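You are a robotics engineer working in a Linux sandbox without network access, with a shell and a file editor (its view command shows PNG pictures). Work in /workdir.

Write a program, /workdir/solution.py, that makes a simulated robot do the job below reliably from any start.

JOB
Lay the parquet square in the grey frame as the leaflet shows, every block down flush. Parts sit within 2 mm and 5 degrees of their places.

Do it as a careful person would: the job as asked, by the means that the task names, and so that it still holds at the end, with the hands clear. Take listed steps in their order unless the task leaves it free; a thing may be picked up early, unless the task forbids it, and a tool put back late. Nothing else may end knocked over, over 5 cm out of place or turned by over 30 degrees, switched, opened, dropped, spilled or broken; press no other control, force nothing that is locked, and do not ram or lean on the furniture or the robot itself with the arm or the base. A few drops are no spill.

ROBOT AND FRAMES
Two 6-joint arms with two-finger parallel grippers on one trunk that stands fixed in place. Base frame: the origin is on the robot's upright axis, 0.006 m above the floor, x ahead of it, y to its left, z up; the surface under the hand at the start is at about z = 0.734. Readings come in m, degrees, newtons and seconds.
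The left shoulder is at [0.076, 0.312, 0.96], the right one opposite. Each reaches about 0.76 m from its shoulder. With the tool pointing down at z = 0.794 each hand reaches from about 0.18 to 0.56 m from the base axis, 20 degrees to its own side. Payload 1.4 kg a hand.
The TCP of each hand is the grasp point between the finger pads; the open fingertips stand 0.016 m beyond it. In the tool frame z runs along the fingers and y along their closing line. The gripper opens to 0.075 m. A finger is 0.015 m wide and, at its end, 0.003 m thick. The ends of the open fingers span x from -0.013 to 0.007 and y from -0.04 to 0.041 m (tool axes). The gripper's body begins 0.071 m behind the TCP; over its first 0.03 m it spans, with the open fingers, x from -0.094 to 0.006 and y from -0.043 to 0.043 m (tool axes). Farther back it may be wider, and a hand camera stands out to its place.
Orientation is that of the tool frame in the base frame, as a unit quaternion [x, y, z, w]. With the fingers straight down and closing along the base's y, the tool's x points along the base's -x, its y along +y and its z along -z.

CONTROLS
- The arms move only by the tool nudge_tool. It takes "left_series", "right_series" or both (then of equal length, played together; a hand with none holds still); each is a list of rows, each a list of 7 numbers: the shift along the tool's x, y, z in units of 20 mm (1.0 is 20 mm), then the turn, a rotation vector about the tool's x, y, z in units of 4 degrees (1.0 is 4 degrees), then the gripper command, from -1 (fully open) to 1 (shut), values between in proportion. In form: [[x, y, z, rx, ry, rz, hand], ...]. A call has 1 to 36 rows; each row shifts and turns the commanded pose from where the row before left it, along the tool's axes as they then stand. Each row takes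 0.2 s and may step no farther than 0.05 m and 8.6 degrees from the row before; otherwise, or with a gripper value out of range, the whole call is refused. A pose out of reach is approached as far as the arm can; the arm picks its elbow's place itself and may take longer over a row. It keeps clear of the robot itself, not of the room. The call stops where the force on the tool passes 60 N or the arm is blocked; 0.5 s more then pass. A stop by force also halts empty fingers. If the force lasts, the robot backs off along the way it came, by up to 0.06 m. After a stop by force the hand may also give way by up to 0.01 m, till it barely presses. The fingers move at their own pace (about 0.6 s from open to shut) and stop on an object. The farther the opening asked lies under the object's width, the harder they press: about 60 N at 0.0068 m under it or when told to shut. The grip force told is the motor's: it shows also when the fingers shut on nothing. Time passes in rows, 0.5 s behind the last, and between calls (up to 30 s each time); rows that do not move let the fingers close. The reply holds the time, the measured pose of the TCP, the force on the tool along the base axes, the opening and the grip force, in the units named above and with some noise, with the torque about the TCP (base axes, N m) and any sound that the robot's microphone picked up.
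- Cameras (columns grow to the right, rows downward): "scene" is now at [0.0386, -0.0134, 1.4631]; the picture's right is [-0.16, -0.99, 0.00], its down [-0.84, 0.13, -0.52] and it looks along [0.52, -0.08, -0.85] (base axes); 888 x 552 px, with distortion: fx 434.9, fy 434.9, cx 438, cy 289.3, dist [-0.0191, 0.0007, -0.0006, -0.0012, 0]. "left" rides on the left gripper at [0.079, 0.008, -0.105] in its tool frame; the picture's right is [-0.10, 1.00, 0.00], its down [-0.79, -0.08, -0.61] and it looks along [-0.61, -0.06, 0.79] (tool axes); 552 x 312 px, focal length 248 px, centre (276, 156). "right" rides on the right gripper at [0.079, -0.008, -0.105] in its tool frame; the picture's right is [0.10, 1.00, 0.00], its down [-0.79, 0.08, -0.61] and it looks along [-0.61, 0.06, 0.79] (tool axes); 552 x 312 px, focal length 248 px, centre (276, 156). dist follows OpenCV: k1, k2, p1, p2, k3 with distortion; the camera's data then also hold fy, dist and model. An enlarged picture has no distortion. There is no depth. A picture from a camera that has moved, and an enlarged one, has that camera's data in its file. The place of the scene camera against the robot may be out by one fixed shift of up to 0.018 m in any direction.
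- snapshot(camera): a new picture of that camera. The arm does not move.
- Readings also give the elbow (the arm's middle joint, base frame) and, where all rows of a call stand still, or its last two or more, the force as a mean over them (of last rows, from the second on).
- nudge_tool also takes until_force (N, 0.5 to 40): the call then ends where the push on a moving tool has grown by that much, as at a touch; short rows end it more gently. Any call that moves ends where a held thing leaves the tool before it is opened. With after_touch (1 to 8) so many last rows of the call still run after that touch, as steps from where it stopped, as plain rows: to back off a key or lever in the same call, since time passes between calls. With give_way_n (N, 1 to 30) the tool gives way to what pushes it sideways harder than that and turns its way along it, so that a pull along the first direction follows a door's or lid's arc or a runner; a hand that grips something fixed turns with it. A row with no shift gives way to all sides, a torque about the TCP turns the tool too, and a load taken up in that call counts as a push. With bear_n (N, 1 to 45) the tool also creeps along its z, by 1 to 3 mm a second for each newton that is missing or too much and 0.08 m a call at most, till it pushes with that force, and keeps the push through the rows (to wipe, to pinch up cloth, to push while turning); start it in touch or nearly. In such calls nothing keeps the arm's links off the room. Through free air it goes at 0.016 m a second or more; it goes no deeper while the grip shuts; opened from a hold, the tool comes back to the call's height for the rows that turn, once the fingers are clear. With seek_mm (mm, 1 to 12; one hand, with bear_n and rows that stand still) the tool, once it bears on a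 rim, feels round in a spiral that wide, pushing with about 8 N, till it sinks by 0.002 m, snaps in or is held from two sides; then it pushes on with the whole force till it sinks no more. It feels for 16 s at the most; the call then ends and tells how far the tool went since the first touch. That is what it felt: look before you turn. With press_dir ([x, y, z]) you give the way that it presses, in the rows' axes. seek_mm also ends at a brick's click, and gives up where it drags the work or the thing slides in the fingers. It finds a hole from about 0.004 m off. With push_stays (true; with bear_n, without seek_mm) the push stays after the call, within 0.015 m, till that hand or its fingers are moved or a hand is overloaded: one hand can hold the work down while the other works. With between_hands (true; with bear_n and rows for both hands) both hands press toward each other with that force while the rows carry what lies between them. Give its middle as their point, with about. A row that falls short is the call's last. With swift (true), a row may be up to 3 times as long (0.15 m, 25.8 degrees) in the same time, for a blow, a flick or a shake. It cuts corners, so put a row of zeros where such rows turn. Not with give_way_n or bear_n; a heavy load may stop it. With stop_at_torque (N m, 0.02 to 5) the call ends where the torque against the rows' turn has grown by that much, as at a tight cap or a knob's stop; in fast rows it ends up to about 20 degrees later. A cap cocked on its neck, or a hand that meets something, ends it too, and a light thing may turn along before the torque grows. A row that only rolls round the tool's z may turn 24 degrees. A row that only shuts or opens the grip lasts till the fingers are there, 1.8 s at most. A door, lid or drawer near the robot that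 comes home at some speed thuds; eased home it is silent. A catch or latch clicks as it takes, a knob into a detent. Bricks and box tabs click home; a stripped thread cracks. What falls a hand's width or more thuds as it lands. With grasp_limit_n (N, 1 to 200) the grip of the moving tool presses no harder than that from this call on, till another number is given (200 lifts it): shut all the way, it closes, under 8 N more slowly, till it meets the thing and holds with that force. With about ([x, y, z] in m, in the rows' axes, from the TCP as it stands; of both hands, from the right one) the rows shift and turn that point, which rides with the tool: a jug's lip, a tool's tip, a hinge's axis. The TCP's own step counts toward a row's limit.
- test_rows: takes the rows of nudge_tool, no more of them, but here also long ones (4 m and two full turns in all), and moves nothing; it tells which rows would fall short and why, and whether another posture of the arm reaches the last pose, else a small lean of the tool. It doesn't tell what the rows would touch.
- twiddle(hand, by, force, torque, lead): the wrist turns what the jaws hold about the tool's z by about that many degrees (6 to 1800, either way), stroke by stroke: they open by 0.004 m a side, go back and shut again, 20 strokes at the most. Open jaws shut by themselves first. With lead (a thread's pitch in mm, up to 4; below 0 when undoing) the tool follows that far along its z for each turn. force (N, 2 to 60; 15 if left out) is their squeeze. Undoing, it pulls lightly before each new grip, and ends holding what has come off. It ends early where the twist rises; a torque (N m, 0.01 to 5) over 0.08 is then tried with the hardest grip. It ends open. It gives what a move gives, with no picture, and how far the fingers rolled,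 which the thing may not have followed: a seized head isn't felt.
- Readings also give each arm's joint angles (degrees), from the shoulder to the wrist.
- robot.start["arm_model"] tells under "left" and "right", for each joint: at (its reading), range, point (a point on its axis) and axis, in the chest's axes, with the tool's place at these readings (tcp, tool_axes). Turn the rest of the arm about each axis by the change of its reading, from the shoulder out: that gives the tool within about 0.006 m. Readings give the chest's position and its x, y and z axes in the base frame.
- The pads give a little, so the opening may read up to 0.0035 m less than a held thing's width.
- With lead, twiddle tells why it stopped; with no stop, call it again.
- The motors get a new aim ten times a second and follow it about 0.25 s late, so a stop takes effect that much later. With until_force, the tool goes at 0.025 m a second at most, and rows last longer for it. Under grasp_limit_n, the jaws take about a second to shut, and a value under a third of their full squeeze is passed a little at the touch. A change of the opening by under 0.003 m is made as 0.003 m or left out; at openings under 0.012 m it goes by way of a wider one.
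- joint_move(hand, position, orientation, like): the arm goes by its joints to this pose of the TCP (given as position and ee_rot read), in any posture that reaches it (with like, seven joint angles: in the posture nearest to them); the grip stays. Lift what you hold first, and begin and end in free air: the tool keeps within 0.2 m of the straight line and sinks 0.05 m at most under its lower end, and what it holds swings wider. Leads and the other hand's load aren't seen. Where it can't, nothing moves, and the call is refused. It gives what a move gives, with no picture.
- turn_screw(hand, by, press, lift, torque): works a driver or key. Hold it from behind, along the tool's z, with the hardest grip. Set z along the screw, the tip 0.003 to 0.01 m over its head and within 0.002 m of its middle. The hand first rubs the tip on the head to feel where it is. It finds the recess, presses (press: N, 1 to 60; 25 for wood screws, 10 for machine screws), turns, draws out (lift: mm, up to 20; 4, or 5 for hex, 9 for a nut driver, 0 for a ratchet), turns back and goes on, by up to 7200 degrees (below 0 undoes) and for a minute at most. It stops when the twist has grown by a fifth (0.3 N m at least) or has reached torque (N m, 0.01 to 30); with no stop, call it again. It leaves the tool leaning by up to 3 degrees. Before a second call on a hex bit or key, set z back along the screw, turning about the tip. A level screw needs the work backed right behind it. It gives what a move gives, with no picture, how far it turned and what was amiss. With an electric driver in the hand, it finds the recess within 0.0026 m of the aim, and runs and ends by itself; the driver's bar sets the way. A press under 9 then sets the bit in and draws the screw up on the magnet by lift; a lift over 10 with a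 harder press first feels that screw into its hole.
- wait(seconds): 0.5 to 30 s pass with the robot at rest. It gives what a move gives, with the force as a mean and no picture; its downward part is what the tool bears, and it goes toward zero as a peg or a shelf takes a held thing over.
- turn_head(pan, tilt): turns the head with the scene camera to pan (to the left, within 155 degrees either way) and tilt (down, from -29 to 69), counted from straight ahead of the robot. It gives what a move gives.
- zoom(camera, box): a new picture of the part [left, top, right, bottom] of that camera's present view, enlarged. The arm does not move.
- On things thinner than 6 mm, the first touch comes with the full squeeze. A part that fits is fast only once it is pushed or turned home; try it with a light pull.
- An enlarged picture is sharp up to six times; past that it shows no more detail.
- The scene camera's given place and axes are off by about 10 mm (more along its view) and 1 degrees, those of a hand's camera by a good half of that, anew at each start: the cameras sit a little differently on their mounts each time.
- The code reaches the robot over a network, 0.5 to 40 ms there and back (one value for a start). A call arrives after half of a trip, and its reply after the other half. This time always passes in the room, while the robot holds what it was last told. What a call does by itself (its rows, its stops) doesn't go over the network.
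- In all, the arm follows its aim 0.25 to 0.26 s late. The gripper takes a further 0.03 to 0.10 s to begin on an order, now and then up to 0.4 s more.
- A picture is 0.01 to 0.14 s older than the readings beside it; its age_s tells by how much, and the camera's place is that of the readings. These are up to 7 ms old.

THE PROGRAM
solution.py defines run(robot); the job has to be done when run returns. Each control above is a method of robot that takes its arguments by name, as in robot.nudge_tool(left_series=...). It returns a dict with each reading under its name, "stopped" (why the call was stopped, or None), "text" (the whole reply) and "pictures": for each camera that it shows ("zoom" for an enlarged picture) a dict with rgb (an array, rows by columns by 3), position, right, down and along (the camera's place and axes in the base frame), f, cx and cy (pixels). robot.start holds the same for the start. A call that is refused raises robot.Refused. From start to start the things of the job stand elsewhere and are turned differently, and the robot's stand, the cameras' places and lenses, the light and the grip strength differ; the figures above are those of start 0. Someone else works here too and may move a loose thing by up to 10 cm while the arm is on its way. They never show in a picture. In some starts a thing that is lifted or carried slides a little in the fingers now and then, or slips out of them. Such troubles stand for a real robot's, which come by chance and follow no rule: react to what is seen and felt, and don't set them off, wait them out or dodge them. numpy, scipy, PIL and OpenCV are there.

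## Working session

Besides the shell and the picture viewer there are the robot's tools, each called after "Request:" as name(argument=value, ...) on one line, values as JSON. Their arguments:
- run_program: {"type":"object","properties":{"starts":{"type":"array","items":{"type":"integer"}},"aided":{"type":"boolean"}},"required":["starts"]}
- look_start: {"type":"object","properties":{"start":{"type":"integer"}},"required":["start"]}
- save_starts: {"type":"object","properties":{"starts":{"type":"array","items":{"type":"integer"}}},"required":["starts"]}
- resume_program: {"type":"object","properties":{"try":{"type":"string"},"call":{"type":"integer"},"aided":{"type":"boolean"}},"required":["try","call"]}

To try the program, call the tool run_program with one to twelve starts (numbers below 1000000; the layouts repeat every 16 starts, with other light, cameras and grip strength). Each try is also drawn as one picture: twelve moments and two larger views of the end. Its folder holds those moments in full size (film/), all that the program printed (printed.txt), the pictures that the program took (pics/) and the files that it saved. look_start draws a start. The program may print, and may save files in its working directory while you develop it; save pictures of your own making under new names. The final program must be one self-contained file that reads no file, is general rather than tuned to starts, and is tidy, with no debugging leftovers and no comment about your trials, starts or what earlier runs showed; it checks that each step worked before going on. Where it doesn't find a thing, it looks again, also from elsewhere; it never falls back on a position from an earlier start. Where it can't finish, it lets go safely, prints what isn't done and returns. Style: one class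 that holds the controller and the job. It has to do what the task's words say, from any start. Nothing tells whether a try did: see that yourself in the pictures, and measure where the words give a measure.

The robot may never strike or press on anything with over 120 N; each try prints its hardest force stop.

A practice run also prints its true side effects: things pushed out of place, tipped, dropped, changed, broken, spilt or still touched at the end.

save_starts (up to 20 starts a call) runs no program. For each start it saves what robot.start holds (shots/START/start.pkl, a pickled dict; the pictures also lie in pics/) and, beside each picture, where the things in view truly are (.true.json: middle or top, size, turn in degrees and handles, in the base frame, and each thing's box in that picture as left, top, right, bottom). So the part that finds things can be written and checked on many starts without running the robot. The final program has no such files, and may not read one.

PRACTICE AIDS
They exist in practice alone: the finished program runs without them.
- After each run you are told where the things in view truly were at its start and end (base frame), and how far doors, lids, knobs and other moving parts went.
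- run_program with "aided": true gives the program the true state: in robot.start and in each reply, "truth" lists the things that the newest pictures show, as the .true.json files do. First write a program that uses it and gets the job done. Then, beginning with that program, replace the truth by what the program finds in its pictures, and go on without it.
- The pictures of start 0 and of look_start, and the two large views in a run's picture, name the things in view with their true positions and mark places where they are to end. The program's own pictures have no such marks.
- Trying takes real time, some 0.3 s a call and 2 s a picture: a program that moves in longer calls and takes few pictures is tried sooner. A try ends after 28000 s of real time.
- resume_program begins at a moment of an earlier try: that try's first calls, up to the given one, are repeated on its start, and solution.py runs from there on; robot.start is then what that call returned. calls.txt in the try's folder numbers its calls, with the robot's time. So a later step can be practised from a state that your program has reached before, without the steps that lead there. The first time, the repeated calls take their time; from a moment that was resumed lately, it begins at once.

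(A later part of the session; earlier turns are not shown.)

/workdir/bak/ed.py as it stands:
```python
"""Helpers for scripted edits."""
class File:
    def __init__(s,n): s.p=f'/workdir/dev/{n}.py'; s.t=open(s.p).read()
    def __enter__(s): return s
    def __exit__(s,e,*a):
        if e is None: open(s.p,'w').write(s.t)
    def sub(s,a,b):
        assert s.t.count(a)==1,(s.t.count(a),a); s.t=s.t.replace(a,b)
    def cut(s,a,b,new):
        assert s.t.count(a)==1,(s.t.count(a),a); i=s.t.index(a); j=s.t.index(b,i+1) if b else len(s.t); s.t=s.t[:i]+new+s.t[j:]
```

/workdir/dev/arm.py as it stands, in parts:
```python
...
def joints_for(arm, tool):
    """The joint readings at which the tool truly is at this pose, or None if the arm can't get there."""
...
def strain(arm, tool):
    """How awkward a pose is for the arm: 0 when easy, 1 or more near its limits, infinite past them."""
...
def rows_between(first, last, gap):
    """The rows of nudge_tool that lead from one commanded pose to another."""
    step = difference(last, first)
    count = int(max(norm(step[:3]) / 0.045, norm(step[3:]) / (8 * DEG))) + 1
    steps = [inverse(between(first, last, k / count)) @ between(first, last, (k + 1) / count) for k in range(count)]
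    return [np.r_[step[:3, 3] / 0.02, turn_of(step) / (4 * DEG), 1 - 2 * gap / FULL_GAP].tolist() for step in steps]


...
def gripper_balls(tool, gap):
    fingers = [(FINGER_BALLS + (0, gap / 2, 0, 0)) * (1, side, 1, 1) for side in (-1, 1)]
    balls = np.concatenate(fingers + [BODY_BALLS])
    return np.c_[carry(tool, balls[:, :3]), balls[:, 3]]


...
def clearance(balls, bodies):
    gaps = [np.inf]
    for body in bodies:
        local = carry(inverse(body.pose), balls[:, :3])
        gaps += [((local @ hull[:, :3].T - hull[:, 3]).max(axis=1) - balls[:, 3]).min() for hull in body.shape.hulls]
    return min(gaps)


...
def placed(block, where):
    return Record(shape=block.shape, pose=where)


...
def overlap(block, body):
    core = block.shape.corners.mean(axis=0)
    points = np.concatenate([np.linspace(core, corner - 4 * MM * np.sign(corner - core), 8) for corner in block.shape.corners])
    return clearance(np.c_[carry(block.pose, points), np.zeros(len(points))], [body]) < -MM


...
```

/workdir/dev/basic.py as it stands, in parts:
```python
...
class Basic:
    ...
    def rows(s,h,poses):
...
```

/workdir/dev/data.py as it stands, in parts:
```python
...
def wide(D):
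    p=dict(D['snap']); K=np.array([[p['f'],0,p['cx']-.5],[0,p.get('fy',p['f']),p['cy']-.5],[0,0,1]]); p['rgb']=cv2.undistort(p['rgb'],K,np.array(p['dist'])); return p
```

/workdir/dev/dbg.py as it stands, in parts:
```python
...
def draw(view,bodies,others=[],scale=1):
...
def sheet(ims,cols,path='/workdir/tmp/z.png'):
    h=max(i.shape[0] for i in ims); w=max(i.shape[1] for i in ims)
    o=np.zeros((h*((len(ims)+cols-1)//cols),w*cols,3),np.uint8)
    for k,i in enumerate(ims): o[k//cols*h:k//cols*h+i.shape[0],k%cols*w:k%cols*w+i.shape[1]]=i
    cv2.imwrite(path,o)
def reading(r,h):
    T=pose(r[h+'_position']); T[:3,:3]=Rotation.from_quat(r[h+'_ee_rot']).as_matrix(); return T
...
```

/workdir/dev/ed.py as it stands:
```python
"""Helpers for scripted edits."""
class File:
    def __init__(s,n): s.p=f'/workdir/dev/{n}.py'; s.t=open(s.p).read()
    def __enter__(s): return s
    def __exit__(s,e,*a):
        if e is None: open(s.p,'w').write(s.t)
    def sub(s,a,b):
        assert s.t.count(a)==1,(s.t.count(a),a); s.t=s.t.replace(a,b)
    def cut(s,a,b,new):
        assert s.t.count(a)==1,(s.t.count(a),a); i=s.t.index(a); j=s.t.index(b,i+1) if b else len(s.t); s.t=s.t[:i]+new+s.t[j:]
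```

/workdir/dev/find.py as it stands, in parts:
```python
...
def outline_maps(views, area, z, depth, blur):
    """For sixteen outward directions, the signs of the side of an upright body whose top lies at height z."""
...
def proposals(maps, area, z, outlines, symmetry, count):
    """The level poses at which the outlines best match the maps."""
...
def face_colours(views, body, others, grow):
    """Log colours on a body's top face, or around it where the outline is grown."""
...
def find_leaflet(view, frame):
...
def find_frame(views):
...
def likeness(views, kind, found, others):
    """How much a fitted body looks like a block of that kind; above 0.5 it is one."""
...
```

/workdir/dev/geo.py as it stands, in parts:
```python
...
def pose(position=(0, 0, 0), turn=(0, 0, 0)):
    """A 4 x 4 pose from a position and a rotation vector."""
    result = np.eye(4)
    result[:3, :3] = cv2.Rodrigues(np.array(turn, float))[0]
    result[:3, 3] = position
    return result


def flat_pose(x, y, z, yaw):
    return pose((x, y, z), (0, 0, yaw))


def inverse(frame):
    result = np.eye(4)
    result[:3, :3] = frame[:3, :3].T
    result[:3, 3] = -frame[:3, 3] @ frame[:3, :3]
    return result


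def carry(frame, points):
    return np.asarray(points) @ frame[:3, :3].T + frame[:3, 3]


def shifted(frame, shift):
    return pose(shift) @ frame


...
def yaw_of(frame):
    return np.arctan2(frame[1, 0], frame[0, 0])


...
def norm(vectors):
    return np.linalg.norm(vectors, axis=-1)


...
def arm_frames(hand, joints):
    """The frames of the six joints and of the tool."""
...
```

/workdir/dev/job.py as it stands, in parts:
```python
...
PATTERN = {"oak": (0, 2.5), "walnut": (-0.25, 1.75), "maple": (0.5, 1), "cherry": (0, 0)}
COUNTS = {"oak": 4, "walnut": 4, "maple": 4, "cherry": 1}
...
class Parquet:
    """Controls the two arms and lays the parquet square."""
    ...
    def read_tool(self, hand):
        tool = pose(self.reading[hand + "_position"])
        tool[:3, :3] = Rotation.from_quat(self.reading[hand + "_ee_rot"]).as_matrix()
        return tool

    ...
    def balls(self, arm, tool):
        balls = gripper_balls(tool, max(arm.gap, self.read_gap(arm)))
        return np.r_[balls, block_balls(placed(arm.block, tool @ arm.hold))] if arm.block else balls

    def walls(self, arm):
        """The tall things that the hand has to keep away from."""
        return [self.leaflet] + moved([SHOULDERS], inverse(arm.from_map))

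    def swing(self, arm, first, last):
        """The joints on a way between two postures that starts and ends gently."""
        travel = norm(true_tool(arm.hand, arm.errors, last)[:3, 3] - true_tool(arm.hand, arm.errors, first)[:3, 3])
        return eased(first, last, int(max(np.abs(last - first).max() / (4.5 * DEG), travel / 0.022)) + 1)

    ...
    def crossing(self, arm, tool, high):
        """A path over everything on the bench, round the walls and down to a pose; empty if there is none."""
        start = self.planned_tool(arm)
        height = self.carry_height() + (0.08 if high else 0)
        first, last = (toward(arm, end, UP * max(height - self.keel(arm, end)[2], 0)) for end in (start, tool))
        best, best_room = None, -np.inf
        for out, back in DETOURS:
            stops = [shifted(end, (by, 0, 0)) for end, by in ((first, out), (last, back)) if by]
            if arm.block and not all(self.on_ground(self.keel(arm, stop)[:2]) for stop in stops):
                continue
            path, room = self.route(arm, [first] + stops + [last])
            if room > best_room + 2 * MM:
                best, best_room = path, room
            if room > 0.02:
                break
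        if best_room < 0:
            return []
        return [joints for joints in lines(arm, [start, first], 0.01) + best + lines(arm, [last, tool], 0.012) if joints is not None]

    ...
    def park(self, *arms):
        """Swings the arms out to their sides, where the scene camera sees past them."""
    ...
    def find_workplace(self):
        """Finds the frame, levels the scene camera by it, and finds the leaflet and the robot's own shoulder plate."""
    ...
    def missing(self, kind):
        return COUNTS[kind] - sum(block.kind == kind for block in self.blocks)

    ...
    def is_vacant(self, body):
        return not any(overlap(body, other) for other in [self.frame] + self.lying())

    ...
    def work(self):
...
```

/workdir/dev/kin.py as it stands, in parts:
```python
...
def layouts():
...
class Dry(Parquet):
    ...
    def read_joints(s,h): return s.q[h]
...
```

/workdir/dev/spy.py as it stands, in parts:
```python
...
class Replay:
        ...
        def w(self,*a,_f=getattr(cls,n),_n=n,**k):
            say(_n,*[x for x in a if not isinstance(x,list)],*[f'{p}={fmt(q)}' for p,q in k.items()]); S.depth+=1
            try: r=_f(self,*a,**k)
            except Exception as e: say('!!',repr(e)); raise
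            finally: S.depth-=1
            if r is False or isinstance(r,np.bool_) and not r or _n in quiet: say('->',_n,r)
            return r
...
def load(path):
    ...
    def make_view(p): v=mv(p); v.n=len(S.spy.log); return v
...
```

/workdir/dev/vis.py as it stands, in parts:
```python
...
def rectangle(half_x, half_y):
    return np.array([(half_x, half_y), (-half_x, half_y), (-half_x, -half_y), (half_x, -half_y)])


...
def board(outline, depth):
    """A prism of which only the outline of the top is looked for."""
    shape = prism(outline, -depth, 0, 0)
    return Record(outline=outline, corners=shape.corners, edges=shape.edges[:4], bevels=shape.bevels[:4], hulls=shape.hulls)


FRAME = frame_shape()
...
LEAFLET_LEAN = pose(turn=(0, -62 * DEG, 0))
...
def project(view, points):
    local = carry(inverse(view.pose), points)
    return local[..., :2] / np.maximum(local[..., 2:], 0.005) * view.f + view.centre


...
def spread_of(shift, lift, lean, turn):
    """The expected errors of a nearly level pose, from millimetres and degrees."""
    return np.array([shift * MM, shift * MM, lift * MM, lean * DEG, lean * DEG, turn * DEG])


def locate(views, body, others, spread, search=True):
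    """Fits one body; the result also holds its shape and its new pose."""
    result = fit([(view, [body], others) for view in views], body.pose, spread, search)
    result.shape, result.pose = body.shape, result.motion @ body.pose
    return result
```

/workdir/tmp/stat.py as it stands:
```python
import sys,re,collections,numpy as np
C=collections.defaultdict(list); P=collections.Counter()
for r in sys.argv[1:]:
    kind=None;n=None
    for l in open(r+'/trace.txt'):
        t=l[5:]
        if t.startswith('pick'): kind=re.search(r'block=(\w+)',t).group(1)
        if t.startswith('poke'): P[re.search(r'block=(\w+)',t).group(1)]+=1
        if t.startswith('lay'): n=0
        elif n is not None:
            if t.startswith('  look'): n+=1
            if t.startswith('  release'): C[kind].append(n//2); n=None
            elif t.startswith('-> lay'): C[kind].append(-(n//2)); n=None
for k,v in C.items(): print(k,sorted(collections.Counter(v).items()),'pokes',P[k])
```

```bash
cd /workdir && cat > tmp/d2.py <<'E'
"""First-survey candidates of all logged runs, with features and truth labels."""
import sys,glob,pickle,os,re; sys.path.insert(0,'/workdir/dev')
import spy,job,kin
from job import *
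L=kin.layouts(); out={}
p='/workdir/tmp/dset%s.pkl'%sys.argv[1]
runs=sorted(r for r in glob.glob('/workdir/runs/0*_start*') if os.path.exists(r+'/fits.pkl') and int(r.split('/')[-1][:3])>=int(sys.argv[2]))[int(sys.argv[1])::2]
for run in runs:
    j=Parquet(spy.Replay(run)); got=[]
    def disc(views,corners,lift): got.append((views,corners)); raise EOFError
    j.discover=disc
    try: j.work()
    except EOFError: pass
    if not got: print(run,'no'); continue
    views,corners=got[0]; l=L[int(re.search(r'start(\d+)',run).group(1))%16]; X=j.frame.pose@inverse(l['frame'])
    out[run.split('/')[-1]]=Record(views=[Record(pose=v.pose,f=v.f,centre=v.centre,image=cv2.imencode('.png',v.image.astype(np.uint8))[1],hidden=cv2.imencode('.png',v.hidden)[1]) for v in views],corners=corners,frame=j.frame.pose,leaflet=j.leaflet.pose,truth=[(k,carry(X,c)) for k,c,y in l['blocks']])
pickle.dump(out,open(p,'wb')); print(list(out))
E
(python3 tmp/d2.py 0 15 & python3 tmp/d2.py 1 15; wait) 2>&1 | tail; cat dev/data.py
```

```text
/workdir/runs/015_start3 no
['016_start12', '018_start10', '018_start5', '018_start7', '019_start11', '019_start3', '019_start8', '021_start13', '021_start4', '021_start7']
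/workdir/runs/015_start0 no
['016_start1', '016_start9', '018_start4', '018_start6', '018_start8', '019_start15', '019_start6', '021_start10', '021_start14', '021_start5']
import pickle
def load(s):
    D=pickle.load(open(f'/workdir/runs/{"005" if s<8 else "007"}_start{s}/log.pkl','rb'))
    D['tiles']=[e['pics']['zoom'] for e in D['log'] if e['name']=='zoom' and e['k']['camera']=='scene']
    D['snap']=[e['pics']['scene'] for e in D['log'] if e['name']=='snapshot'][0]
    return D
import cv2,numpy as np
def wide(D):
    p=dict(D['snap']); K=np.array([[p['f'],0,p['cx']-.5],[0,p.get('fy',p['f']),p['cy']-.5],[0,0,1]]); p['rgb']=cv2.undistort(p['rgb'],K,np.array(p['dist'])); return p
```

```bash
cd /workdir && cat > tmp/d3.py <<'E'
import sys,glob,pickle,os,re; sys.path.insert(0,'/workdir/dev')
import job
from job import *
def sets(k):
    for run,s in pickle.load(open(f'/workdir/tmp/dset{k}.pkl','rb')).items():
        s.views=[Record(pose=v.pose,f=v.f,centre=v.centre,image=cv2.imdecode(v.image,1).astype(np.float32),hidden=cv2.imdecode(v.hidden,0),maps={}) for v in s.views]
        yield run,s
        s.views=None
if __name__=='__main__':
  out={}
  for run,s in sets(sys.argv[1]):
    area=np.array([s.corners.min(0),s.corners.max(0)])[:,:2]; z=s.frame[2,3]-PLATE+THICK; known=[Record(shape=FRAME,pose=s.frame)]
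    maps=outline_maps(s.views,area,z,THICK,4); C=[]
    for kind in PATTERN:
        for g in proposals(maps,area,z,[SHAPES[kind].outline],SYMMETRY[kind],25):
            f=locate(s.views,Record(shape=SHAPES[kind],pose=g),known,spread_of(4,.5,.1,3)); f.kind=kind; f.score=likeness(s.views,kind,f,known)
            f.true=any(k==kind and norm(c[:2]-f.pose[:2,3])<.015 for k,c in s.truth)
            if f.score>.2: C.append(f)
    K=[]
    for f in sorted(C,key=lambda f:-f.score):
        if not any(overlap(f,o) for o in known+K): K.append(f)
    out[run]=K
    print(run,sum(f.true for f in K),'low',[(f.kind[0],'%.2f/%.2f'%(f.score,f.support)) for f in K if f.true][-2:],'false',[(f.kind[0],'%.2f/%.2f'%(f.score,f.support),f.pose[:2,3].round(2).tolist()) for f in K if not f.true and f.score>.42][:3])
  pickle.dump(out,open(f'/workdir/tmp/dcand{sys.argv[1]}.pkl','wb'))
E
(python3 tmp/d3.py 0 > tmp/o1.txt & python3 tmp/d3.py 1 > tmp/o2.txt; wait); cat tmp/o1.txt tmp/o2.txt | sort -t t -k3 | tr -d "'"
```

```text
016_start1 13 low [(o, 1.08/1.00), (w, 0.96/0.89)] false []
018_start10 13 low [(o, 1.16/0.97), (o, 1.12/1.00)] false []
021_start10 13 low [(o, 1.17/0.99), (o, 1.13/1.00)] false []
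019_start11 13 low [(o, 1.14/0.99), (w, 0.95/0.79)] false []
016_start12 13 low [(w, 1.11/1.00), (o, 1.08/0.99)] false []
021_start13 13 low [(w, 1.15/0.99), (o, 1.15/1.00)] false []
021_start14 13 low [(w, 1.12/0.99), (m, 1.09/0.96)] false []
019_start15 13 low [(w, 1.13/0.92), (w, 0.85/0.82)] false []
019_start3 13 low [(o, 1.13/1.00), (w, 1.12/1.00)] false []
021_start4 13 low [(w, 0.96/0.82), (w, 0.90/0.76)] false [(w, 1.16/0.89, [0.9, -0.28]), (w, 0.58/0.69, [0.83, -0.24]), (w, 0.47/0.62, [0.83, -0.31])]
018_start4 13 low [(w, 1.00/0.87), (w, 0.96/0.80)] false [(w, 1.16/0.90, [0.9, -0.28]), (w, 0.56/0.67, [0.83, -0.31])]
018_start5 13 low [(w, 1.15/1.00), (o, 1.14/1.00)] false []
021_start5 13 low [(w, 1.15/1.00), (o, 1.14/1.00)] false []
019_start6 13 low [(w, 1.15/0.93), (o, 1.09/0.99)] false []
018_start6 13 low [(w, 1.17/0.96), (o, 1.10/0.99)] false []
018_start7 13 low [(w, 1.13/0.98), (w, 1.13/1.00)] false []
021_start7 13 low [(w, 1.14/0.95), (w, 1.10/0.97)] false []
018_start8 13 low [(w, 1.17/1.00), (o, 1.11/0.96)] false []
019_start8 13 low [(w, 1.17/1.00), (o, 1.12/0.96)] false []
016_start9 13 low [(m, 1.11/0.90), (o, 0.97/1.00)] false []
```

```bash
cd /workdir && cat > tmp/d4.py <<'E'
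import sys; sys.path.insert(0,'/workdir/tmp')
from d3 import *
from dbg import *
ims=[]
for k in (0,1):
    C=pickle.load(open(f'/workdir/tmp/dcand{k}.pkl','rb'))
    for run,s in sets(k):
        for f in C[run]:
            if run!='018_start4' and (f.true and f.score<1 or not f.true and f.score>.5):
                v=min(s.views,key=lambda view: norm(project(view,f.pose[:3,3])/view.hidden.shape[::-1]-.5)); im=draw(v,[f],[],1); x,y=project(v,f.pose[:3,3]).astype(int)
                im=cv2.copyMakeBorder(im,150,150,150,150,0)[y+30:y+270,x+10:x+290].copy(); cv2.putText(im,run[9:]+' %.2f'%f.support,(5,20),0,.6,(0,0,255),2); ims.append(im)
sheet(ims,4)
E
python3 tmp/d4.py
```

```text
(no output)
```

View /workdir/tmp/z.png

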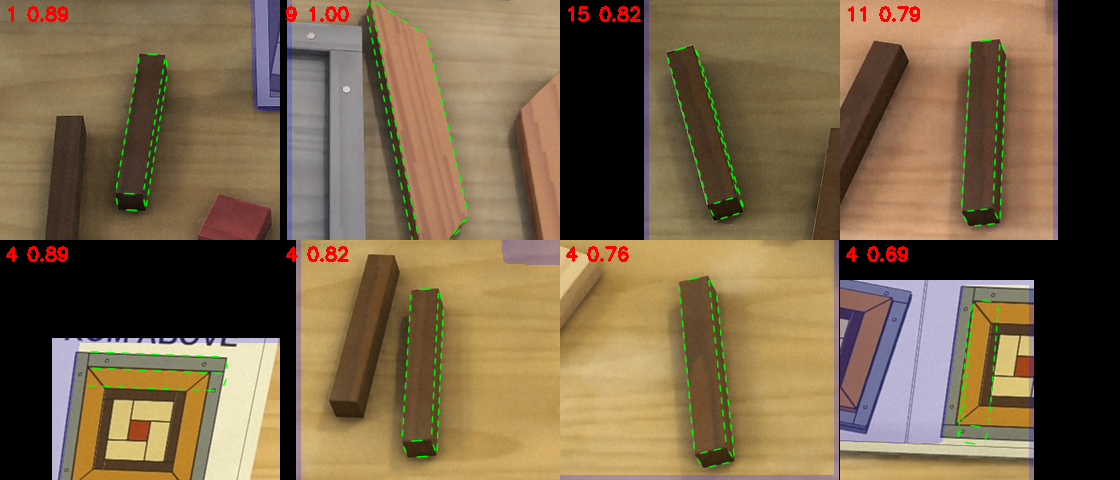

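```bash
cd /workdir && cat > tmp/l3.py <<'E'
import sys,glob,pickle,os,re,json; sys.path.insert(0,'/workdir/dev')
import spy,job,kin,data
from job import *
S={}
runs=sorted(r for r in glob.glob('/workdir/runs/0*_start*') if os.path.exists(r+'/fits.pkl') and int(r.split('/')[-1][:3])>=16)
for run in runs:
    j=Parquet(spy.Replay(run)); j.park(*j.arms); j.find_workplace(); j.overview.maps={}
    S[run.split('/')[-1]]=Record(view=j.overview,frame=j.frame.pose,start=int(re.search(r'start(\d+)',run).group(1)))
F=pickle.load(open('/workdir/tmp/frames.pkl','rb'))
for s in range(16):
    D=data.load(s); w=make_view(data.wide(D)); G=flat_pose(*F[s][:3,3],yaw_of(F[s])); w.pose=G@inverse(F[s])@w.pose; S['005_%d'%s]=Record(view=w,frame=G,start=s)
for s in S.values(): s.view.image=s.view.image.astype(np.uint8)
pickle.dump(S,open('/workdir/tmp/lset.pkl','wb'))
E
python3 tmp/l3.py; cat > tmp/l4.py <<'E'
import sys,pickle,time; sys.path.insert(0,'/workdir/dev')
from job import *
from dbg import *
S=pickle.load(open('/workdir/tmp/lset.pkl','rb')); ims=[]; last=-1; t=time.time()
for run,s in sorted(S.items(),key=lambda i:i[1].start):
    s.view.image=s.view.image.astype(np.float32)
    f=find_leaflet(s.view,Record(shape=FRAME,pose=s.frame)); R=inverse(s.frame)@f.pose@inverse(LEAFLET_LEAN)
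    print('\n%d'%s.start if s.start!=last else '','(%.0f %.0f %.1f s%.2f)'%(*R[:2,3]/MM,yaw_of(R)/DEG,f.support),end='')
    if s.start!=last:
        im=draw(s.view,[f],[],1); x,y=project(s.view,carry(f.pose,(.15,0,0))).astype(int); im=cv2.copyMakeBorder(im,150,150,150,150,0)[y+60:y+250,x+20:x+280].copy(); cv2.putText(im,str(s.start),(5,20),0,.6,(0,0,255),2); ims.append(im)
    last=s.start; s.view=None
sheet(ims,4); print(time.time()-t)
E
python3 tmp/l4.py
```

```text
0 (204 -77 11.7 s0.86)
1 (230 -28 1.7 s0.84) (240 -27 1.8 s0.76)
2 (174 -59 -5.8 s0.85)
3 (240 76 4.0 s0.84) (253 71 4.7 s0.83)
4 (246 56 -2.8 s0.71) (245 56 -2.7 s0.71) (225 -76 -3.5 s0.86)
5 (201 -63 2.0 s0.85) (201 -64 2.0 s0.87) (187 -56 1.0 s0.85)
6 (191 -95 2.7 s0.93) (190 -86 2.1 s0.81) (190 -94 2.8 s0.83)
7 (208 -43 0.8 s0.78) (201 -70 -1.4 s0.75) (206 -38 0.7 s0.76)
8 (194 110 9.3 s0.85) (194 110 9.3 s0.85) (193 111 9.3 s0.83)
9 (216 -58 -1.3 s0.85) (215 -57 -1.3 s0.81)
10 (194 2 -1.5 s0.84) (194 2 -1.5 s0.84) (193 2 -1.4 s0.82)
11 (235 -15 6.2 s0.80) (236 -17 7.1 s0.86)
12 (219 -125 8.3 s0.82) (207 -126 8.2 s0.79)
13 (253 103 -5.1 s0.83) (251 103 -5.0 s0.89)
14 (191 10 5.6 s0.84) (202 11 5.9 s0.76)
15 (225 25 6.3 s0.74) (227 23 7.2 s0.83)3.3253636360168457
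```

View /workdir/tmp/z.png

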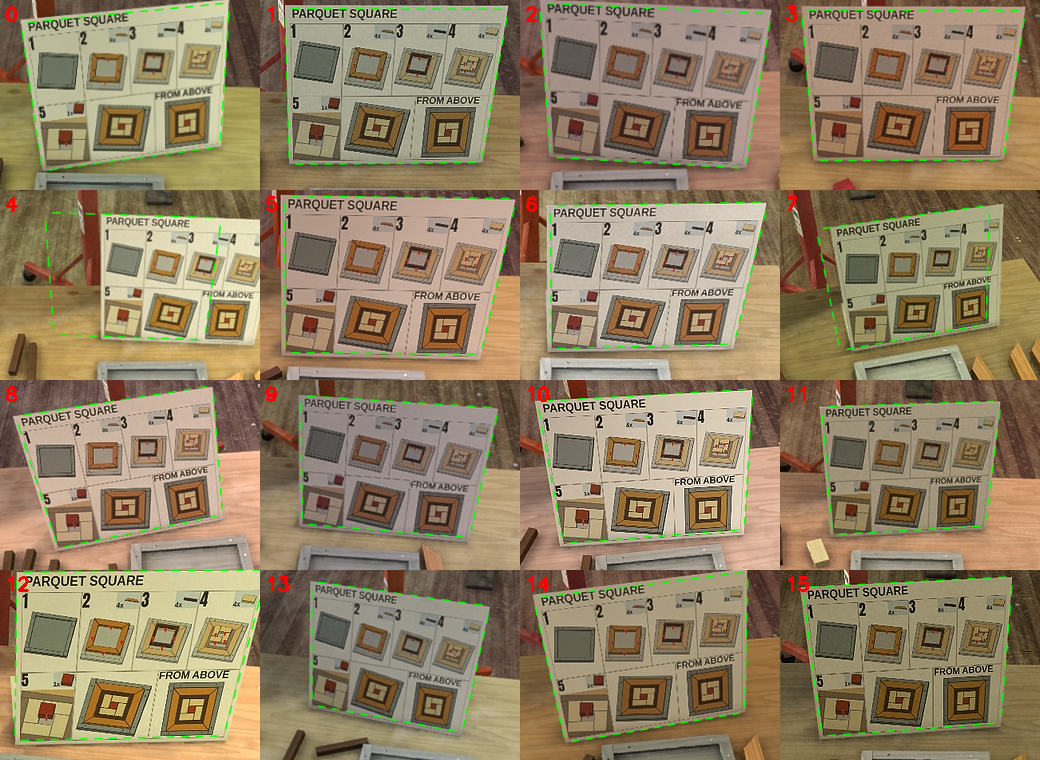

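```bash
cd /workdir && cat > tmp/l5.py <<'E'
import sys,pickle,time; sys.path.insert(0,'/workdir/dev')
from job import *
S=pickle.load(open('/workdir/tmp/lset.pkl','rb')); last=-1; t=time.time()
for run,s in sorted(S.items(),key=lambda i:i[1].start):
    view=s.view; view.image=view.image.astype(np.float32); finds=[]
    for ahead,across,turn in itertools.product((.18,.21,.24,.27),np.linspace(-.16,.16,9),(-9,0,9)):
        foot=s.frame@flat_pose(ahead,across,-PLATE,turn*DEG); g=Record(shape=LEAFLET,pose=foot@LEAFLET_LEAN)
        f=fit([(view,[g],[])],foot,spread_of(14,.5,.1,4)); g.pose=f.motion@g.pose
        if not f.count: continue
        inner,outer=(face_colours([view],g,[],k) for k in (-.004,.005)); paper=np.median(inner,0)
        a,b=(np.minimum(norm(r-paper),.5).mean() for r in (inner,outer))
        finds.append((f.support+b-a,f.support,a,b,inverse(s.frame)@g.pose@inverse(LEAFLET_LEAN)))
    finds.sort(key=lambda f:-f[0]); B=finds[0]; O=next(f for f in finds if norm(f[4][:2,3]-B[4][:2,3])>.015); n=sum(norm(f[4][:2,3]-B[4][:2,3])<.004 for f in finds)
    print('\n%d'%s.start if s.start!=last else '','(%.0f %.0f %.1f n%d %.2f %.2f %.2f lead %.2f)'%(*B[4][:2,3]/MM,yaw_of(B[4])/DEG,n,*B[1:4],B[0]-O[0]),end='')
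    last=s.start; s.view=None
print(time.time()-t)
E
python3 tmp/l5.py
```

```text
0 (204 -77 11.7 n2 0.86 0.16 0.44 lead 0.09)
1 (230 -28 1.7 n10 0.84 0.13 0.43 lead 0.14) (229 -28 1.8 n6 0.85 0.15 0.43 lead 0.08)
2 (174 -59 -5.8 n4 0.85 0.18 0.36 lead 0.04)
3 (240 76 4.0 n10 0.84 0.15 0.39 lead 0.22) (239 76 4.0 n4 0.85 0.14 0.40 lead 0.27)
4 (226 -76 -3.5 n6 0.86 0.15 0.42 lead 0.14) (225 -76 -3.6 n6 0.86 0.16 0.40 lead 0.15) (225 -76 -3.5 n8 0.86 0.17 0.41 lead 0.11)
5 (200 -55 1.2 n10 0.85 0.10 0.34 lead 0.25) (188 -55 1.0 n1 0.85 0.15 0.38 lead 0.12) (199 -55 1.2 n10 0.85 0.09 0.35 lead 0.31)
6 (190 -86 2.0 n7 0.83 0.09 0.35 lead 0.21) (190 -86 2.1 n10 0.86 0.09 0.35 lead 0.34) (177 -86 1.9 n2 0.85 0.15 0.39 lead 0.01)
7 (201 -71 -1.3 n13 0.75 0.14 0.46 lead 0.12) (201 -70 -1.4 n5 0.75 0.13 0.46 lead 0.14) (195 -73 0.5 n2 0.84 0.17 0.39 lead 0.06)
8 (193 118 8.5 n6 0.85 0.08 0.34 lead 0.18) (192 118 8.5 n4 0.77 0.08 0.35 lead 0.18) (191 117 8.6 n5 0.78 0.08 0.37 lead 0.22)
9 (203 -52 -2.0 n1 0.85 0.14 0.32 lead 0.22) (215 -50 -2.0 n1 0.80 0.09 0.33 lead 0.24)
10 (194 10 -2.1 n1 0.84 0.11 0.33 lead 0.25) (182 8 -2.2 n1 0.84 0.17 0.35 lead 0.20) (181 8 -2.3 n1 0.84 0.18 0.34 lead 0.26)
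11 (233 -9 5.7 n6 0.83 0.09 0.40 lead 0.29) (227 -7 4.2 n1 0.76 0.11 0.43 lead 0.21)
12 (219 -125 8.4 n10 0.86 0.08 0.28 lead 0.33) (221 -134 9.1 n9 0.92 0.14 0.27 lead 0.01)
13 (253 106 -4.7 n26 0.81 0.12 0.39 lead 0.25) (251 103 -4.8 n26 0.89 0.16 0.36 lead 0.23)
14 (204 3 6.6 n6 0.93 0.14 0.33 lead 0.02) (190 9 5.7 n5 0.85 0.15 0.40 lead 0.01)
15 (213 28 6.1 n4 0.86 0.14 0.47 lead 0.18) (213 29 6.1 n2 0.86 0.15 0.46 lead 0.15)49.451950550079346
```

```bash
cd /workdir && grep -ho '"name": "leaflet"[^}]*' shots/*/pics/000_scene.true.json | head -3; python3 -c "
import json,glob
for f in sorted(glob.glob('shots/*/pics/000_scene.true.json'))[:40]:
    d=json.load(open(f))
    for v in d.values():
        if isinstance(v,list):
            for t in v:
                if isinstance(t,dict) and 'leaflet' in t.get('name',''): print(f[6:9],t)
" | head -3; cat > tmp/l6.py <<'E'
import sys,pickle,time; sys.path.insert(0,'/workdir/dev')
from job import *
S=pickle.load(open('/workdir/tmp/lset.pkl','rb')); V=[]
for run,s in S.items():
    if run[:3]=='005' and s.start not in(7,):
        s.view.image=s.view.image.astype(np.float32); f=find_leaflet(s.view,Record(shape=FRAME,pose=s.frame)); s.view.maps={}; V.append((s.view,f.pose@inverse(LEAFLET_LEAN)))
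for w in (.207,.21,.213,.216):
    for h in (.1485,.151,.153,.155):
        sh=board(rectangle(h,w)+(h,0),.004)
        print(w,h,'%.3f'%np.mean([max(fit([(v,[Record(shape=sh,pose=foot@pose((dx,dy,0))@LEAFLET_LEAN)],[])],foot,spread_of(5,.5,.1,1),False).support for dx in (-.012,-.006,0) for dy in (-.006,0,.006)) for v,foot in V]),end=' | ')
    print()
E
python3 tmp/l6.py
```

```text
"name": "leaflet", "centre": [0.7, 0.136, 0.874], "size": [0.42, 0.193, 0.265], "yaw": -77.0, "tilt": 0, "foot_top_z": [0.742, 1.007], "box": [297, 23, 537, 199]
"name": "leaflet", "centre": [0.748, -0.211, 0.874], "size": [0.42, 0.193, 0.265], "yaw": -93.0, "tilt": 0, "foot_top_z": [0.742, 1.007], "box": [435, 70, 664, 228]
"name": "leaflet", "centre": [0.69, -0.291, 0.866], "size": [0.42, 0.193, 0.265], "yaw": -94.0, "tilt": 0, "foot_top_z": [0.734, 0.999], "box": [398, -7, 645, 185]
10/ {'name': 'leaflet', 'centre': [0.7, 0.136, 0.874], 'size': [0.42, 0.193, 0.265], 'yaw': -77.0, 'tilt': 0, 'foot_top_z': [0.742, 1.007], 'box': [297, 23, 537, 199]}
101 {'name': 'leaflet', 'centre': [0.748, -0.211, 0.874], 'size': [0.42, 0.193, 0.265], 'yaw': -93.0, 'tilt': 0, 'foot_top_z': [0.742, 1.007], 'box': [435, 70, 664, 228]}
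102 {'name': 'leaflet', 'centre': [0.69, -0.291, 0.866], 'size': [0.42, 0.193, 0.265], 'yaw': -94.0, 'tilt': 0, 'foot_top_z': [0.734, 0.999], 'box': [398, -7, 645, 185]}
0.207 0.1485 0.864 | 0.207 0.151 0.924 | 0.207 0.153 0.814 | 0.207 0.155 0.744 | 
0.21 0.1485 0.860 | 0.21 0.151 0.996 | 0.21 0.153 0.954 | 0.21 0.155 0.759 | 
0.213 0.1485 0.896 | 0.213 0.151 0.890 | 0.213 0.153 0.816 | 0.213 0.155 0.758 | 
0.216 0.1485 0.772 | 0.216 0.151 0.867 | 0.216 0.153 0.823 | 0.216 0.155 0.674 | 
```

```bash
cd /workdir/dev && python3 - <<'E'
from ed import File
with File('vis') as f:
    f.sub('board(rectangle(0.1485, 0.21) + (0.1485, 0), 0.004)','board(rectangle(0.151, 0.21) + (0.151, 0), 0.004)')
with File('find') as f:
    f.cut('def find_leaflet(','def find_frame(','''def find_leaflet(view, frame):
    """Finds the leaflet, which leans behind the frame."""
    finds = []
    for ahead, across, turn in itertools.product(np.linspace(0.17, 0.29, 4), np.linspace(-0.2, 0.2, 11), (-10, 0, 10)):
        foot = frame.pose @ flat_pose(ahead, across, -PLATE, turn * DEG)
        guess = Record(shape=LEAFLET, pose=foot @ LEAFLET_LEAN)
        found = fit([(view, [guess], [])], foot, spread_of(16, 0.5, 0.1, 4))
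        finds.append(Record(shape=LEAFLET, pose=found.motion @ guess.pose, support=found.support))
    return max(finds, key=lambda found: found.support)


''')
E
cd .. && python3 tmp/l4.py
```

```text
0 (204 -77 11.7 s1.00)
1 (230 -28 1.6 s0.98) (229 -28 1.7 s1.00)
2 (175 -59 -5.8 s1.00)
3 (240 77 3.9 s1.00) (239 76 3.9 s1.00)
4 (226 -76 -3.5 s1.00) (226 -76 -3.6 s1.00) (225 -76 -3.5 s1.00)
5 (188 -56 1.0 s1.00) (188 -55 1.0 s1.00) (187 -56 1.0 s1.00)
6 (179 -85 1.7 s1.00) (179 -85 1.7 s0.98) (178 -86 1.9 s1.00)
7 (196 -73 0.3 s0.97) (196 -73 0.4 s0.97) (195 -73 0.4 s0.97)
8 (181 114 8.4 s1.00) (181 114 8.4 s1.00) (180 114 8.4 s1.00)
9 (204 -52 -2.0 s1.00) (203 -52 -2.0 s1.00)
10 (182 8 -2.3 s1.00) (182 8 -2.3 s1.00) (182 8 -2.3 s1.00)
11 (223 -11 5.9 s0.97) (222 -10 5.9 s1.00)
12 (208 -126 8.3 s0.94) (207 -126 8.3 s0.94)
13 (240 105 -5.4 s0.97) (239 105 -5.4 s1.00)
14 (191 9 5.7 s1.00) (191 9 5.9 s1.00)
15 (214 29 6.0 s1.00) (213 29 6.0 s1.00)41.18751668930054
```

```bash
cd /workdir/dev && python3 - <<'E'
from ed import File
with File('vis') as f:
    f.sub('board(rectangle(0.155, 0.4), 0.04)','board(rectangle(0.155, 0.4), 0.06)')
with File('arm') as f:
    f.sub('''def lowest(balls):''','''def wall_room(arm, tool, balls, leaflet):
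    """How clear a hand stays of the leaflet and of the robot's shoulder plate, both truly and by the arm's readings."""
    joints = joints_for(arm, tool)
    motions = [inverse(arm.from_map)] + ([] if joints is None else [tool @ inverse(arm_frames(arm.hand, joints)[-1])])
    return clearance(balls, [leaflet] + [placed(SHOULDERS, motion @ SHOULDERS.pose) for motion in motions])


def lowest(balls):''')
with File('job') as f:
    f.cut('''    def walls(self, arm):''','''    def swing(''','')
    f.sub('''clearance(self.balls(arm, tool), self.walls(arm))''','''wall_room(arm, tool, self.balls(arm, tool), self.leaflet)''')
    f.cut('''        cost = strain(arm, tool)
        if cost == np.inf or''','''    def room(self''','''        cost = strain(arm, tool)
        room = wall_room(arm, tool, gripper_balls(tool, 0.06), self.leaflet) if cost < np.inf else 0
        if room < 0.012:
            return np.inf
        cost = max(cost, strain(arm, shifted(tool, UP * 0.045))) + max(0.035 - room, 0) / (6 * MM)
        return cost + min(self.setbacks, 4) * self.random.random()

''')
    f.sub('''                arm.plan = arm.aim = self.read_joints(arm.hand)
                return False
        return True
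''','''                self.recover(arm)
                return False
        return True

    def recover(self, arm):
        """Takes up from where the arm has stopped, after backing away from the robot's body if that was in the way."""
        if "robot's body" in self.reading["text"]:
            tool = self.read_tool(arm.hand)
            self.nudge(arm, rows_between(tool, shifted(tool, (0.015, 0, 0.01)), arm.gap))
        arm.plan = arm.aim = self.read_joints(arm.hand)
        arm.way = np.zeros(6)
''')
    f.sub('''            self.reading = self.robot.nudge_tool(**{arm.hand + "_series": rows[first:first + 36]})
''','''            self.nudge(arm, rows[first:first + 36])
''')
    f.sub('''    def drive(self, arm, path):''','''    def nudge(self, arm, rows):
        self.reading = self.robot.nudge_tool(**{arm.hand + "_series": rows})

    def drive(self, arm, path):''')
    f.sub('''return COUNTS[kind] - sum(block.kind == kind for block in self.blocks)''','''return sum(block.kind == kind for block in self.blocks) < COUNTS[kind]''')
    f.sub('''if score > 0.5 and self.missing(kind) and self.is_vacant(found):''','''if score > (0.5 if self.missing(kind) else 0.8) and self.is_vacant(found):''')
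E
cd .. && rm tmp/layouts.pkl && python3 -c "
import sys; sys.path.insert(0,'dev'); import kin; kin.layouts()
sys.path.insert(0,'tmp'); from g2 import *
R=[]
for hand,gap,P,text in G:
    m=re.search(r'\(row (\d+): the arm would meet the robot.s body; short by ([\d.]+)',text)
    if m and int(m.group(1))>1: R.append(clearance(gripper_balls(shifted(P[int(m.group(1))-1],(float(m.group(2)),0,0)),.06),[SHOULDERS])/MM)
print(np.sort(R)[-30:].round())
T=pose([0.2214, 0.431, 0.8051]); T[:3,:3]=Rotation.from_quat([0.724, -0.69, -0.01, 0.03]).as_matrix(); print(clearance(gripper_balls(T,.06),[SHOULDERS]))
"; (python3 dev/kin.py 5 0 1 2 3 4 5 6 7 > tmp/o1.txt & python3 dev/kin.py 5 8 9 10 11 12 13 14 15 > tmp/o2.txt; wait; cat tmp/o1.txt tmp/o2.txt); python3 tmp/stat.py runs/021_start{7,10};  python3 tmp/stat.py runs/021_start{4,5,13,14}
```

```text
[11. 11. 11. 11. 12. 12. 12. 13. 13. 14. 14. 14. 14. 15. 15. 15. 15. 15.
 15. 15. 16. 16. 16. 18. 18. 18. 18. 19. 22. 32.]
0.012963792600641615
0 13 {} 6s edge19 fast36 jump8 Or0>7s96 pokeo2/95 Ol0>1 Or0>0 Or0>1 Wl0>8s96 pokew2/95 Wl0>1 Wr6>2 Wl0>1 Ml0>2 Ml0>10s24 pokem2/23 Ml0>2 Ml0>2 Cl0>2
1 13 {} 21s edge11 fast34 jump8 Or0>2 Or0>0 Or0>0 Or0>0 pokew6/89 Wl2>put0 Wr0>0 Wl0>5 Wl2>put0 Wr0>0 Wl5>put0 Wr0>0 Mr0>0 Mr0>0 Ml0>put0 Mr0>0 Ml0>put0 Mr0>0 Cr3>put0 Cr0>0
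2 13 {} 6s edge7 fast37 jump8 Or0>10s120 pokeo1/119 Or0>1 Ol2>1 Or0>put(-156,-219,117)0 Ol0>0 Wl0>1 Wl0>0 Wl0>0 Wl0>2 Ml0>2 Ml0>0 Ml0>2 Ml0>0 Cl0>0
3 13 {} 13s edge5 fast35 jump8 Or0>0 Or0>0 Or0>1 Or0>0 Wl0>1 Wl0>2 Wl0>9s96 pokew3/95 Wl1>put0 Wr0>0 Mr0>0 Ml3>3 Mr0>0 Ml0>put0 Mr0>0 Cl3>put0 Cr0>0
4 13 {} 7s edge13 fast37 jump7 Or0>6s96 pokeo2/95 Or0>put(-196,107,-101)0 Ol0>1 Or0>0 Or0>1 Wl0>8s84 pokew2/83 Wl0>1 Wr1>1 Wl0>2 Ml0>2 Mr0>2 Mr0>0 Ml0>2 Cl0>3
5 13 {} 8s edge-4 fast35 jump8 Or0>3 Or0>put(-16,-2,-59)0 Or0>0 Or0>1 Or0>0 Wl0>8s108 pokew2/107 Wl0>2 Wl0>2 Wl1>put0 Wr0>0 Ml0>3 Mr1>0 Ml0>2 Mr0>0 Cr0>1
6 13 {} 7s edge9 fast36 jump7 Or0>put(19,31,128)0 Or0>0 Or0>1 Or0>0 Or0>0 Wl0>1 Wl0>2 Wr0>0 Wr2>4 Ml0>3 Ml0>2 Mr0>0 Mr0>0 Cr1>2
7 13 {} 6s edge19 fast36 jump12 Or0>6s96 pokeo2/95 Or0>1 Or0>0 Or0>0 Wl0>3 Wl2>1 Wl1>6 Wl1>3 Mr0>1 Ml0>1 Ml0>4 Mr0>0 Cr1>1
8 13 {} 7s edge9 fast36 jump7 Or0>7s120 pokeo2/119 Or0>0 Or1>put(-182,92,-71)0 Ol0>0 Or0>0 Wl0>1 Wl0>2 Wl0>0 Wl0>0 Ml0>1 Ml0>1 Ml3>1 Ml2>1 Cl0>0
9 13 {} 10s edge13 fast34 jump7 Or0>3 Or0>put(-32,3,-39)0 Ol0>0 Or0>0 Or0>0 Wl0>0 Wl0>1 Wl0>0 Wl5>put0 Wl0>0 Ml0>0 Ml0>0 Ml3>1 Ml2>2 Cl0>0
10 13 {} 7s edge19 fast34 jump8 Or0>7s96 pokeo1/95 Or0>0 Or0>2 Or0>0 Wl0>1 Wl0>1 Wl0>0 Wl0>0 Ml0>0 Ml4>3 Ml0>1 Ml2>0 Cl0>0
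11 13 {} 11s edge8 fast41 jump7 Or0>7s120 pokeo2/119 Or1>put(-45,-6,-60)0 Or0>2 Or0>0 Or0>1 Wl0>9s108 pokew2/107 Wl0>2 Wl3>put0 Wr0>1 Wl0>2 Ml4>put0 Mr0>2 Ml0>4 Ml0>3 Ml0>put0 Mr0>0 Cr0>1
12 13 {} 7s edge13 fast35 jump8 Or0>0 Or0>0 Or0>1 Or0>0 Wr0>1 Wl0>0 Wl0>1 Wl4>put0 Wr0>0 Ml0>1 Ml0>1 Mr0>1 Mr1>2 Cr2>0
13 13 {} 6s edge7 fast35 jump15 Or0>6 Or0>0 Or0>put(-182,-7,-85)0 Ol0>0 Ol3>4 Wl1>1 Wl0>1 Wl0>0 Wl0>0 Ml0>2 Ml0>0 Ml0>0 Ml0>0 Cl1>1
14 13 {} 7s edge19 fast36 jump8 Or0>4 Or0>put(-37,11,-115)0 Ol0>0 Or0>1 Or0>0 Wl0>1 Wl0>2 Wl0>0 Wl0>0 Ml0>0 Mr3>2 Ml0>0 Ml0>2 Cl0>2
15 13 {} 7s edge15 fast36 jump7 Or0>7s120 pokeo2/119 Ol1>1 Or0>1 Or1>put(-28,-293,-114)0 Or0>0 Wl0>8s108 pokew3/107 Wl0>1 Wl1>put0 Wr0>1 Wl0>2 Mr0>5s48 pokem2/47 Ml0>2 Ml0>2 Mr0>2 Cr1>1
oak [(-4, 1), (-3, 2), (1, 5), (2, 1), (3, 1), (4, 1)] pokes 6
walnut [(-5, 1), (1, 5), (2, 2), (3, 1)] pokes 8
maple [(1, 4), (2, 1)] pokes 4
cherry [(3, 1)] pokes 0
oak [(1, 12), (2, 2), (3, 1), (4, 1)] pokes 7
walnut [(1, 15)] pokes 11
maple [(1, 10), (2, 2)] pokes 9
cherry [(1, 2), (2, 1)] pokes 0
```

```bash
cd /workdir && sed -i 's/if room < 0.012:/if room < 0.017:/; s/max(0.035 - room, 0) \/ (6 \* MM)/max(0.038 - room, 0) \/ (6 * MM)/; s/if room > 0.02:/if room > 0.025:/' dev/job.py && python3 dev/brief.py runs/021_start{7,10} | head -75 | cut -c1-400 | grep -v "pick\| ->  $" | head -42
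```

```text
== runs/021_start7 => 
45 sweep  
49 lay r c7 short0.096 (0.7 -96.1 22.1) (1.7 -97.9 23.3) (0.5 -95. 5.) | => o[0.4 -94.8 0. -0.9]
64 poke r oak@0,-0 c2 [ 0.09 0.02 -0. ]  => o[0.7 0.8 0. 0.]
77 lay r c1 (-2.3 -3.3 20.2) (2.1 -0.5 23.6) (0.6 -1.6 1.2) | => o[0.8 -1. -0. -0.1]
93 poke r oak@1,94 c2 [-0. 0. -0.]  => o[0.9 0.3 0. 0.]
106 lay r c0 (2.7 -0. 23.7) (1.3 1.9 22.9) (-0.8 1.3 7.9) (0.1 3.5 23.4) (-0.9 0.5 7.1) (-0.1 1.4 23.) (-0.4 0.4 2.5) | => o[-0.5 0.7 0. -0.]
138 lay r c0 (0.6 4.9 21.9) (1.5 -1.4 25.1) (7.9 -8.8 17.6) (2.3 0.7 23.4) (8.5 -8.7 15.7) (2.2 -1.5 23.3) (8.6 -8.3 12.4) (2.3 -2.8 23.6) (0.5 -1. 3.2) | => o[0.2 -1.9 0. 0.2]
173 poke r oak@-93,0 c2 [-0. -0. -0.]  => o[0.5 0.2 -0. 0.] o0.81/1.00[0.7 0.7 0. -0.1]
186 lay l c3 (0.1 2. 30.1) (-4.1 1.9 22.3) (-0.8 0.4 15.3) | => w0.81/0.82[0.1 -1.2 -0. -0.3]
201 poke r walnut@65,9 c2 [ 0. 0. -0.]  => w0.81/0.85[0.2 1.1 0. -0.1]
213 lay l c1 (3.6 -1. 27.6) (1.1 -0. 22.2) (-0.2 -1. 10.4) | => w[0.5 -0.7 -0. 0.2] o[0.6 1.5 0.1 -0.4]
229 relay  | => w0.79/0.79[0.8 1.2 -0. -0.5]
250 lay r c0 (-1.5 -0.3 25.9) (-2.4 0.8 23.2) (-2.1 1.9 17.4) (-3.4 0.3 23.7) (-1.1 1.2 13.2) | => w0.44/0.74[0.8 -5.8 -0. -5.5] o[-0.8 -0.3 0.1 -0.5]
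271 poke r walnut@-9,66 c2 [-0. 0. -0.]  => w[1.5 0.6 -0. 0.1] w0.74/0.75[0.8 -5.8 -0. -5.5]
279 poke r walnut@9,-61 c2 [ 0. -0.01 0. ]  => w[0.4 1.1 -0. -0.1] o[-0.7 0.7 0.1 -0.]
292 lay l c1 (2.7 0.1 27.6) (-3.3 -0.5 22.5) (-5.7 -2.6 17.7) (-2.5 -0.7 25.5) (0.1 -0.5 12.3) | => w[-0.1 -1.4 -0. -0.2] o[0.8 0.9 0.1 0.]
314 poke r walnut@-65,-10 c2 [-0. -0. 0.]  => w[0.1 0.5 -0. -0.1]
327 lay r c2 (-0.4 -0.5 26.) (4.2 1.3 23.9) (0.4 0.5 15.) | => m[-1.2 -1.5 0. -1.2]
343 poke r maple@36,-18 c1 [ 0. 0. -0.]  => m[-0.7 1.6 0. -0.]
356 lay l c1 (1.7 0.7 29.3) (-3.8 3.6 23.6) (1. 1.6 10.7) | => m[1.2 0.1 0. 0.2] o[0.4 2. 0.1 0.]
377 lay l c3 (-0.4 -2. 29.) (-0.8 -2.2 22.2) (0.1 -3.2 9.8) | => m[-0.9 -6. 0. -2.]
393 poke r maple@-18,-32 c2 [ 0. -0.01 -0. ]  => m[-1.7 1.4 0. -0.1]
406 lay r c0 (-0.5 1. 24.4) (3.6 -0.6 23.4) (3.3 0.5 19.1) (1.4 -0. 23.9) (1. -0.6 10.5) | => m[-0.1 -1.7 0. 0.]
428 poke r maple@-36,19 c2 [-0. -0. 0.]  => m[0.6 0.8 -0. -0.2]
441 lay r c2 (1.6 -0.6 23.3) (0.4 3.3 24.3) (0.9 2.1 19.2) (-0.6 1.8 23.5) (2.9 5.5 19.9) (0.8 1.5 23.4) (1.8 1.7 11.2) | => c[2.3 0.5 0. -0.6]
468 check_flush  m0.5 m0.1 m0.7 o2.7 w0.1 c0.7 m0.2 o0.7 w0.6 o0.3 o0.1 w1.7 w-0.8
477 poke l oak@0,97 c1 [-0. -0. -0.] TOP  => o[-0.6 0.4 0. -1.] w[0.6 0.5 -0.9 0.3]
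487 check_flush  m0.8 m-0.1 m0.9 o1.3 w0.0 c1.1 m0.3 o0.8 w0.6 o0.5 o0.3 w2.2 w1.8
real 807 s, robot 731 s 
final c(1.5 0.3) m(-0.1 2.0) m(1.4 0.7) m(0.7 0.6) m(-1.2 1.3) o(-0.8 0.7) o(0.2 1.2) o(-0.8 1.0) o(0.1 0.2) w(-0.3 2.5) w(1.7 -0.5) w(-0.9 0.9) w(0.6 0.2) 
== runs/021_start10 => 
45 sweep  
49 lay r c7 short0.072 (1. -73.7 23.1) (1.6 -68.8 23.2) (0.7 -67.1 6.) | => o[0.7 -67.5 0. -0.]
65 poke l oak@28,-1 c1 [0.07 0.02 0. ]  => o[0.8 0.7 0. 0.]
78 lay r c0 (-0. 1. 24.4) (-1. -2.7 25.4) (-6.2 -4.5 13.3) (-0.3 -2.3 22.5) (-6.6 -4.4 12.7) (-0.7 -2.9 22.7) (-4.4 -3.9 13.1)
99 put_away  | => 
114 lay r c2 (-2.3 -3. 22.) (1.5 -3. 24.7) (-0. -1.8 1.9) | => o[-0.3 -2.8 0. 1.2]
130 poke l oak@-0,92 c2 [-0. 0. 0.]  => o[-0.1 0.4 0. 0.]
143 lay r c0 (-0.2 0.4 26.5) (-2.2 -1. 23.) (-0.9 -0.2 13.1) (-1.8 -2.3 22.9) (-5.8 -2.9 12.3) (-0.9 -1.9 22.3) (-8. -3.6 12.8)
164 put_away  | => 
180 lay r c1 (2.2 1.1 24.3) (2.3 -0.1 23.9) (1.1 -0.8 4.9) | => o[0.6 -0.4 0. -0.]Exception ignored on flushing sys.stdout:
BrokenPipeError: [Errno 32] Broken pipe
```

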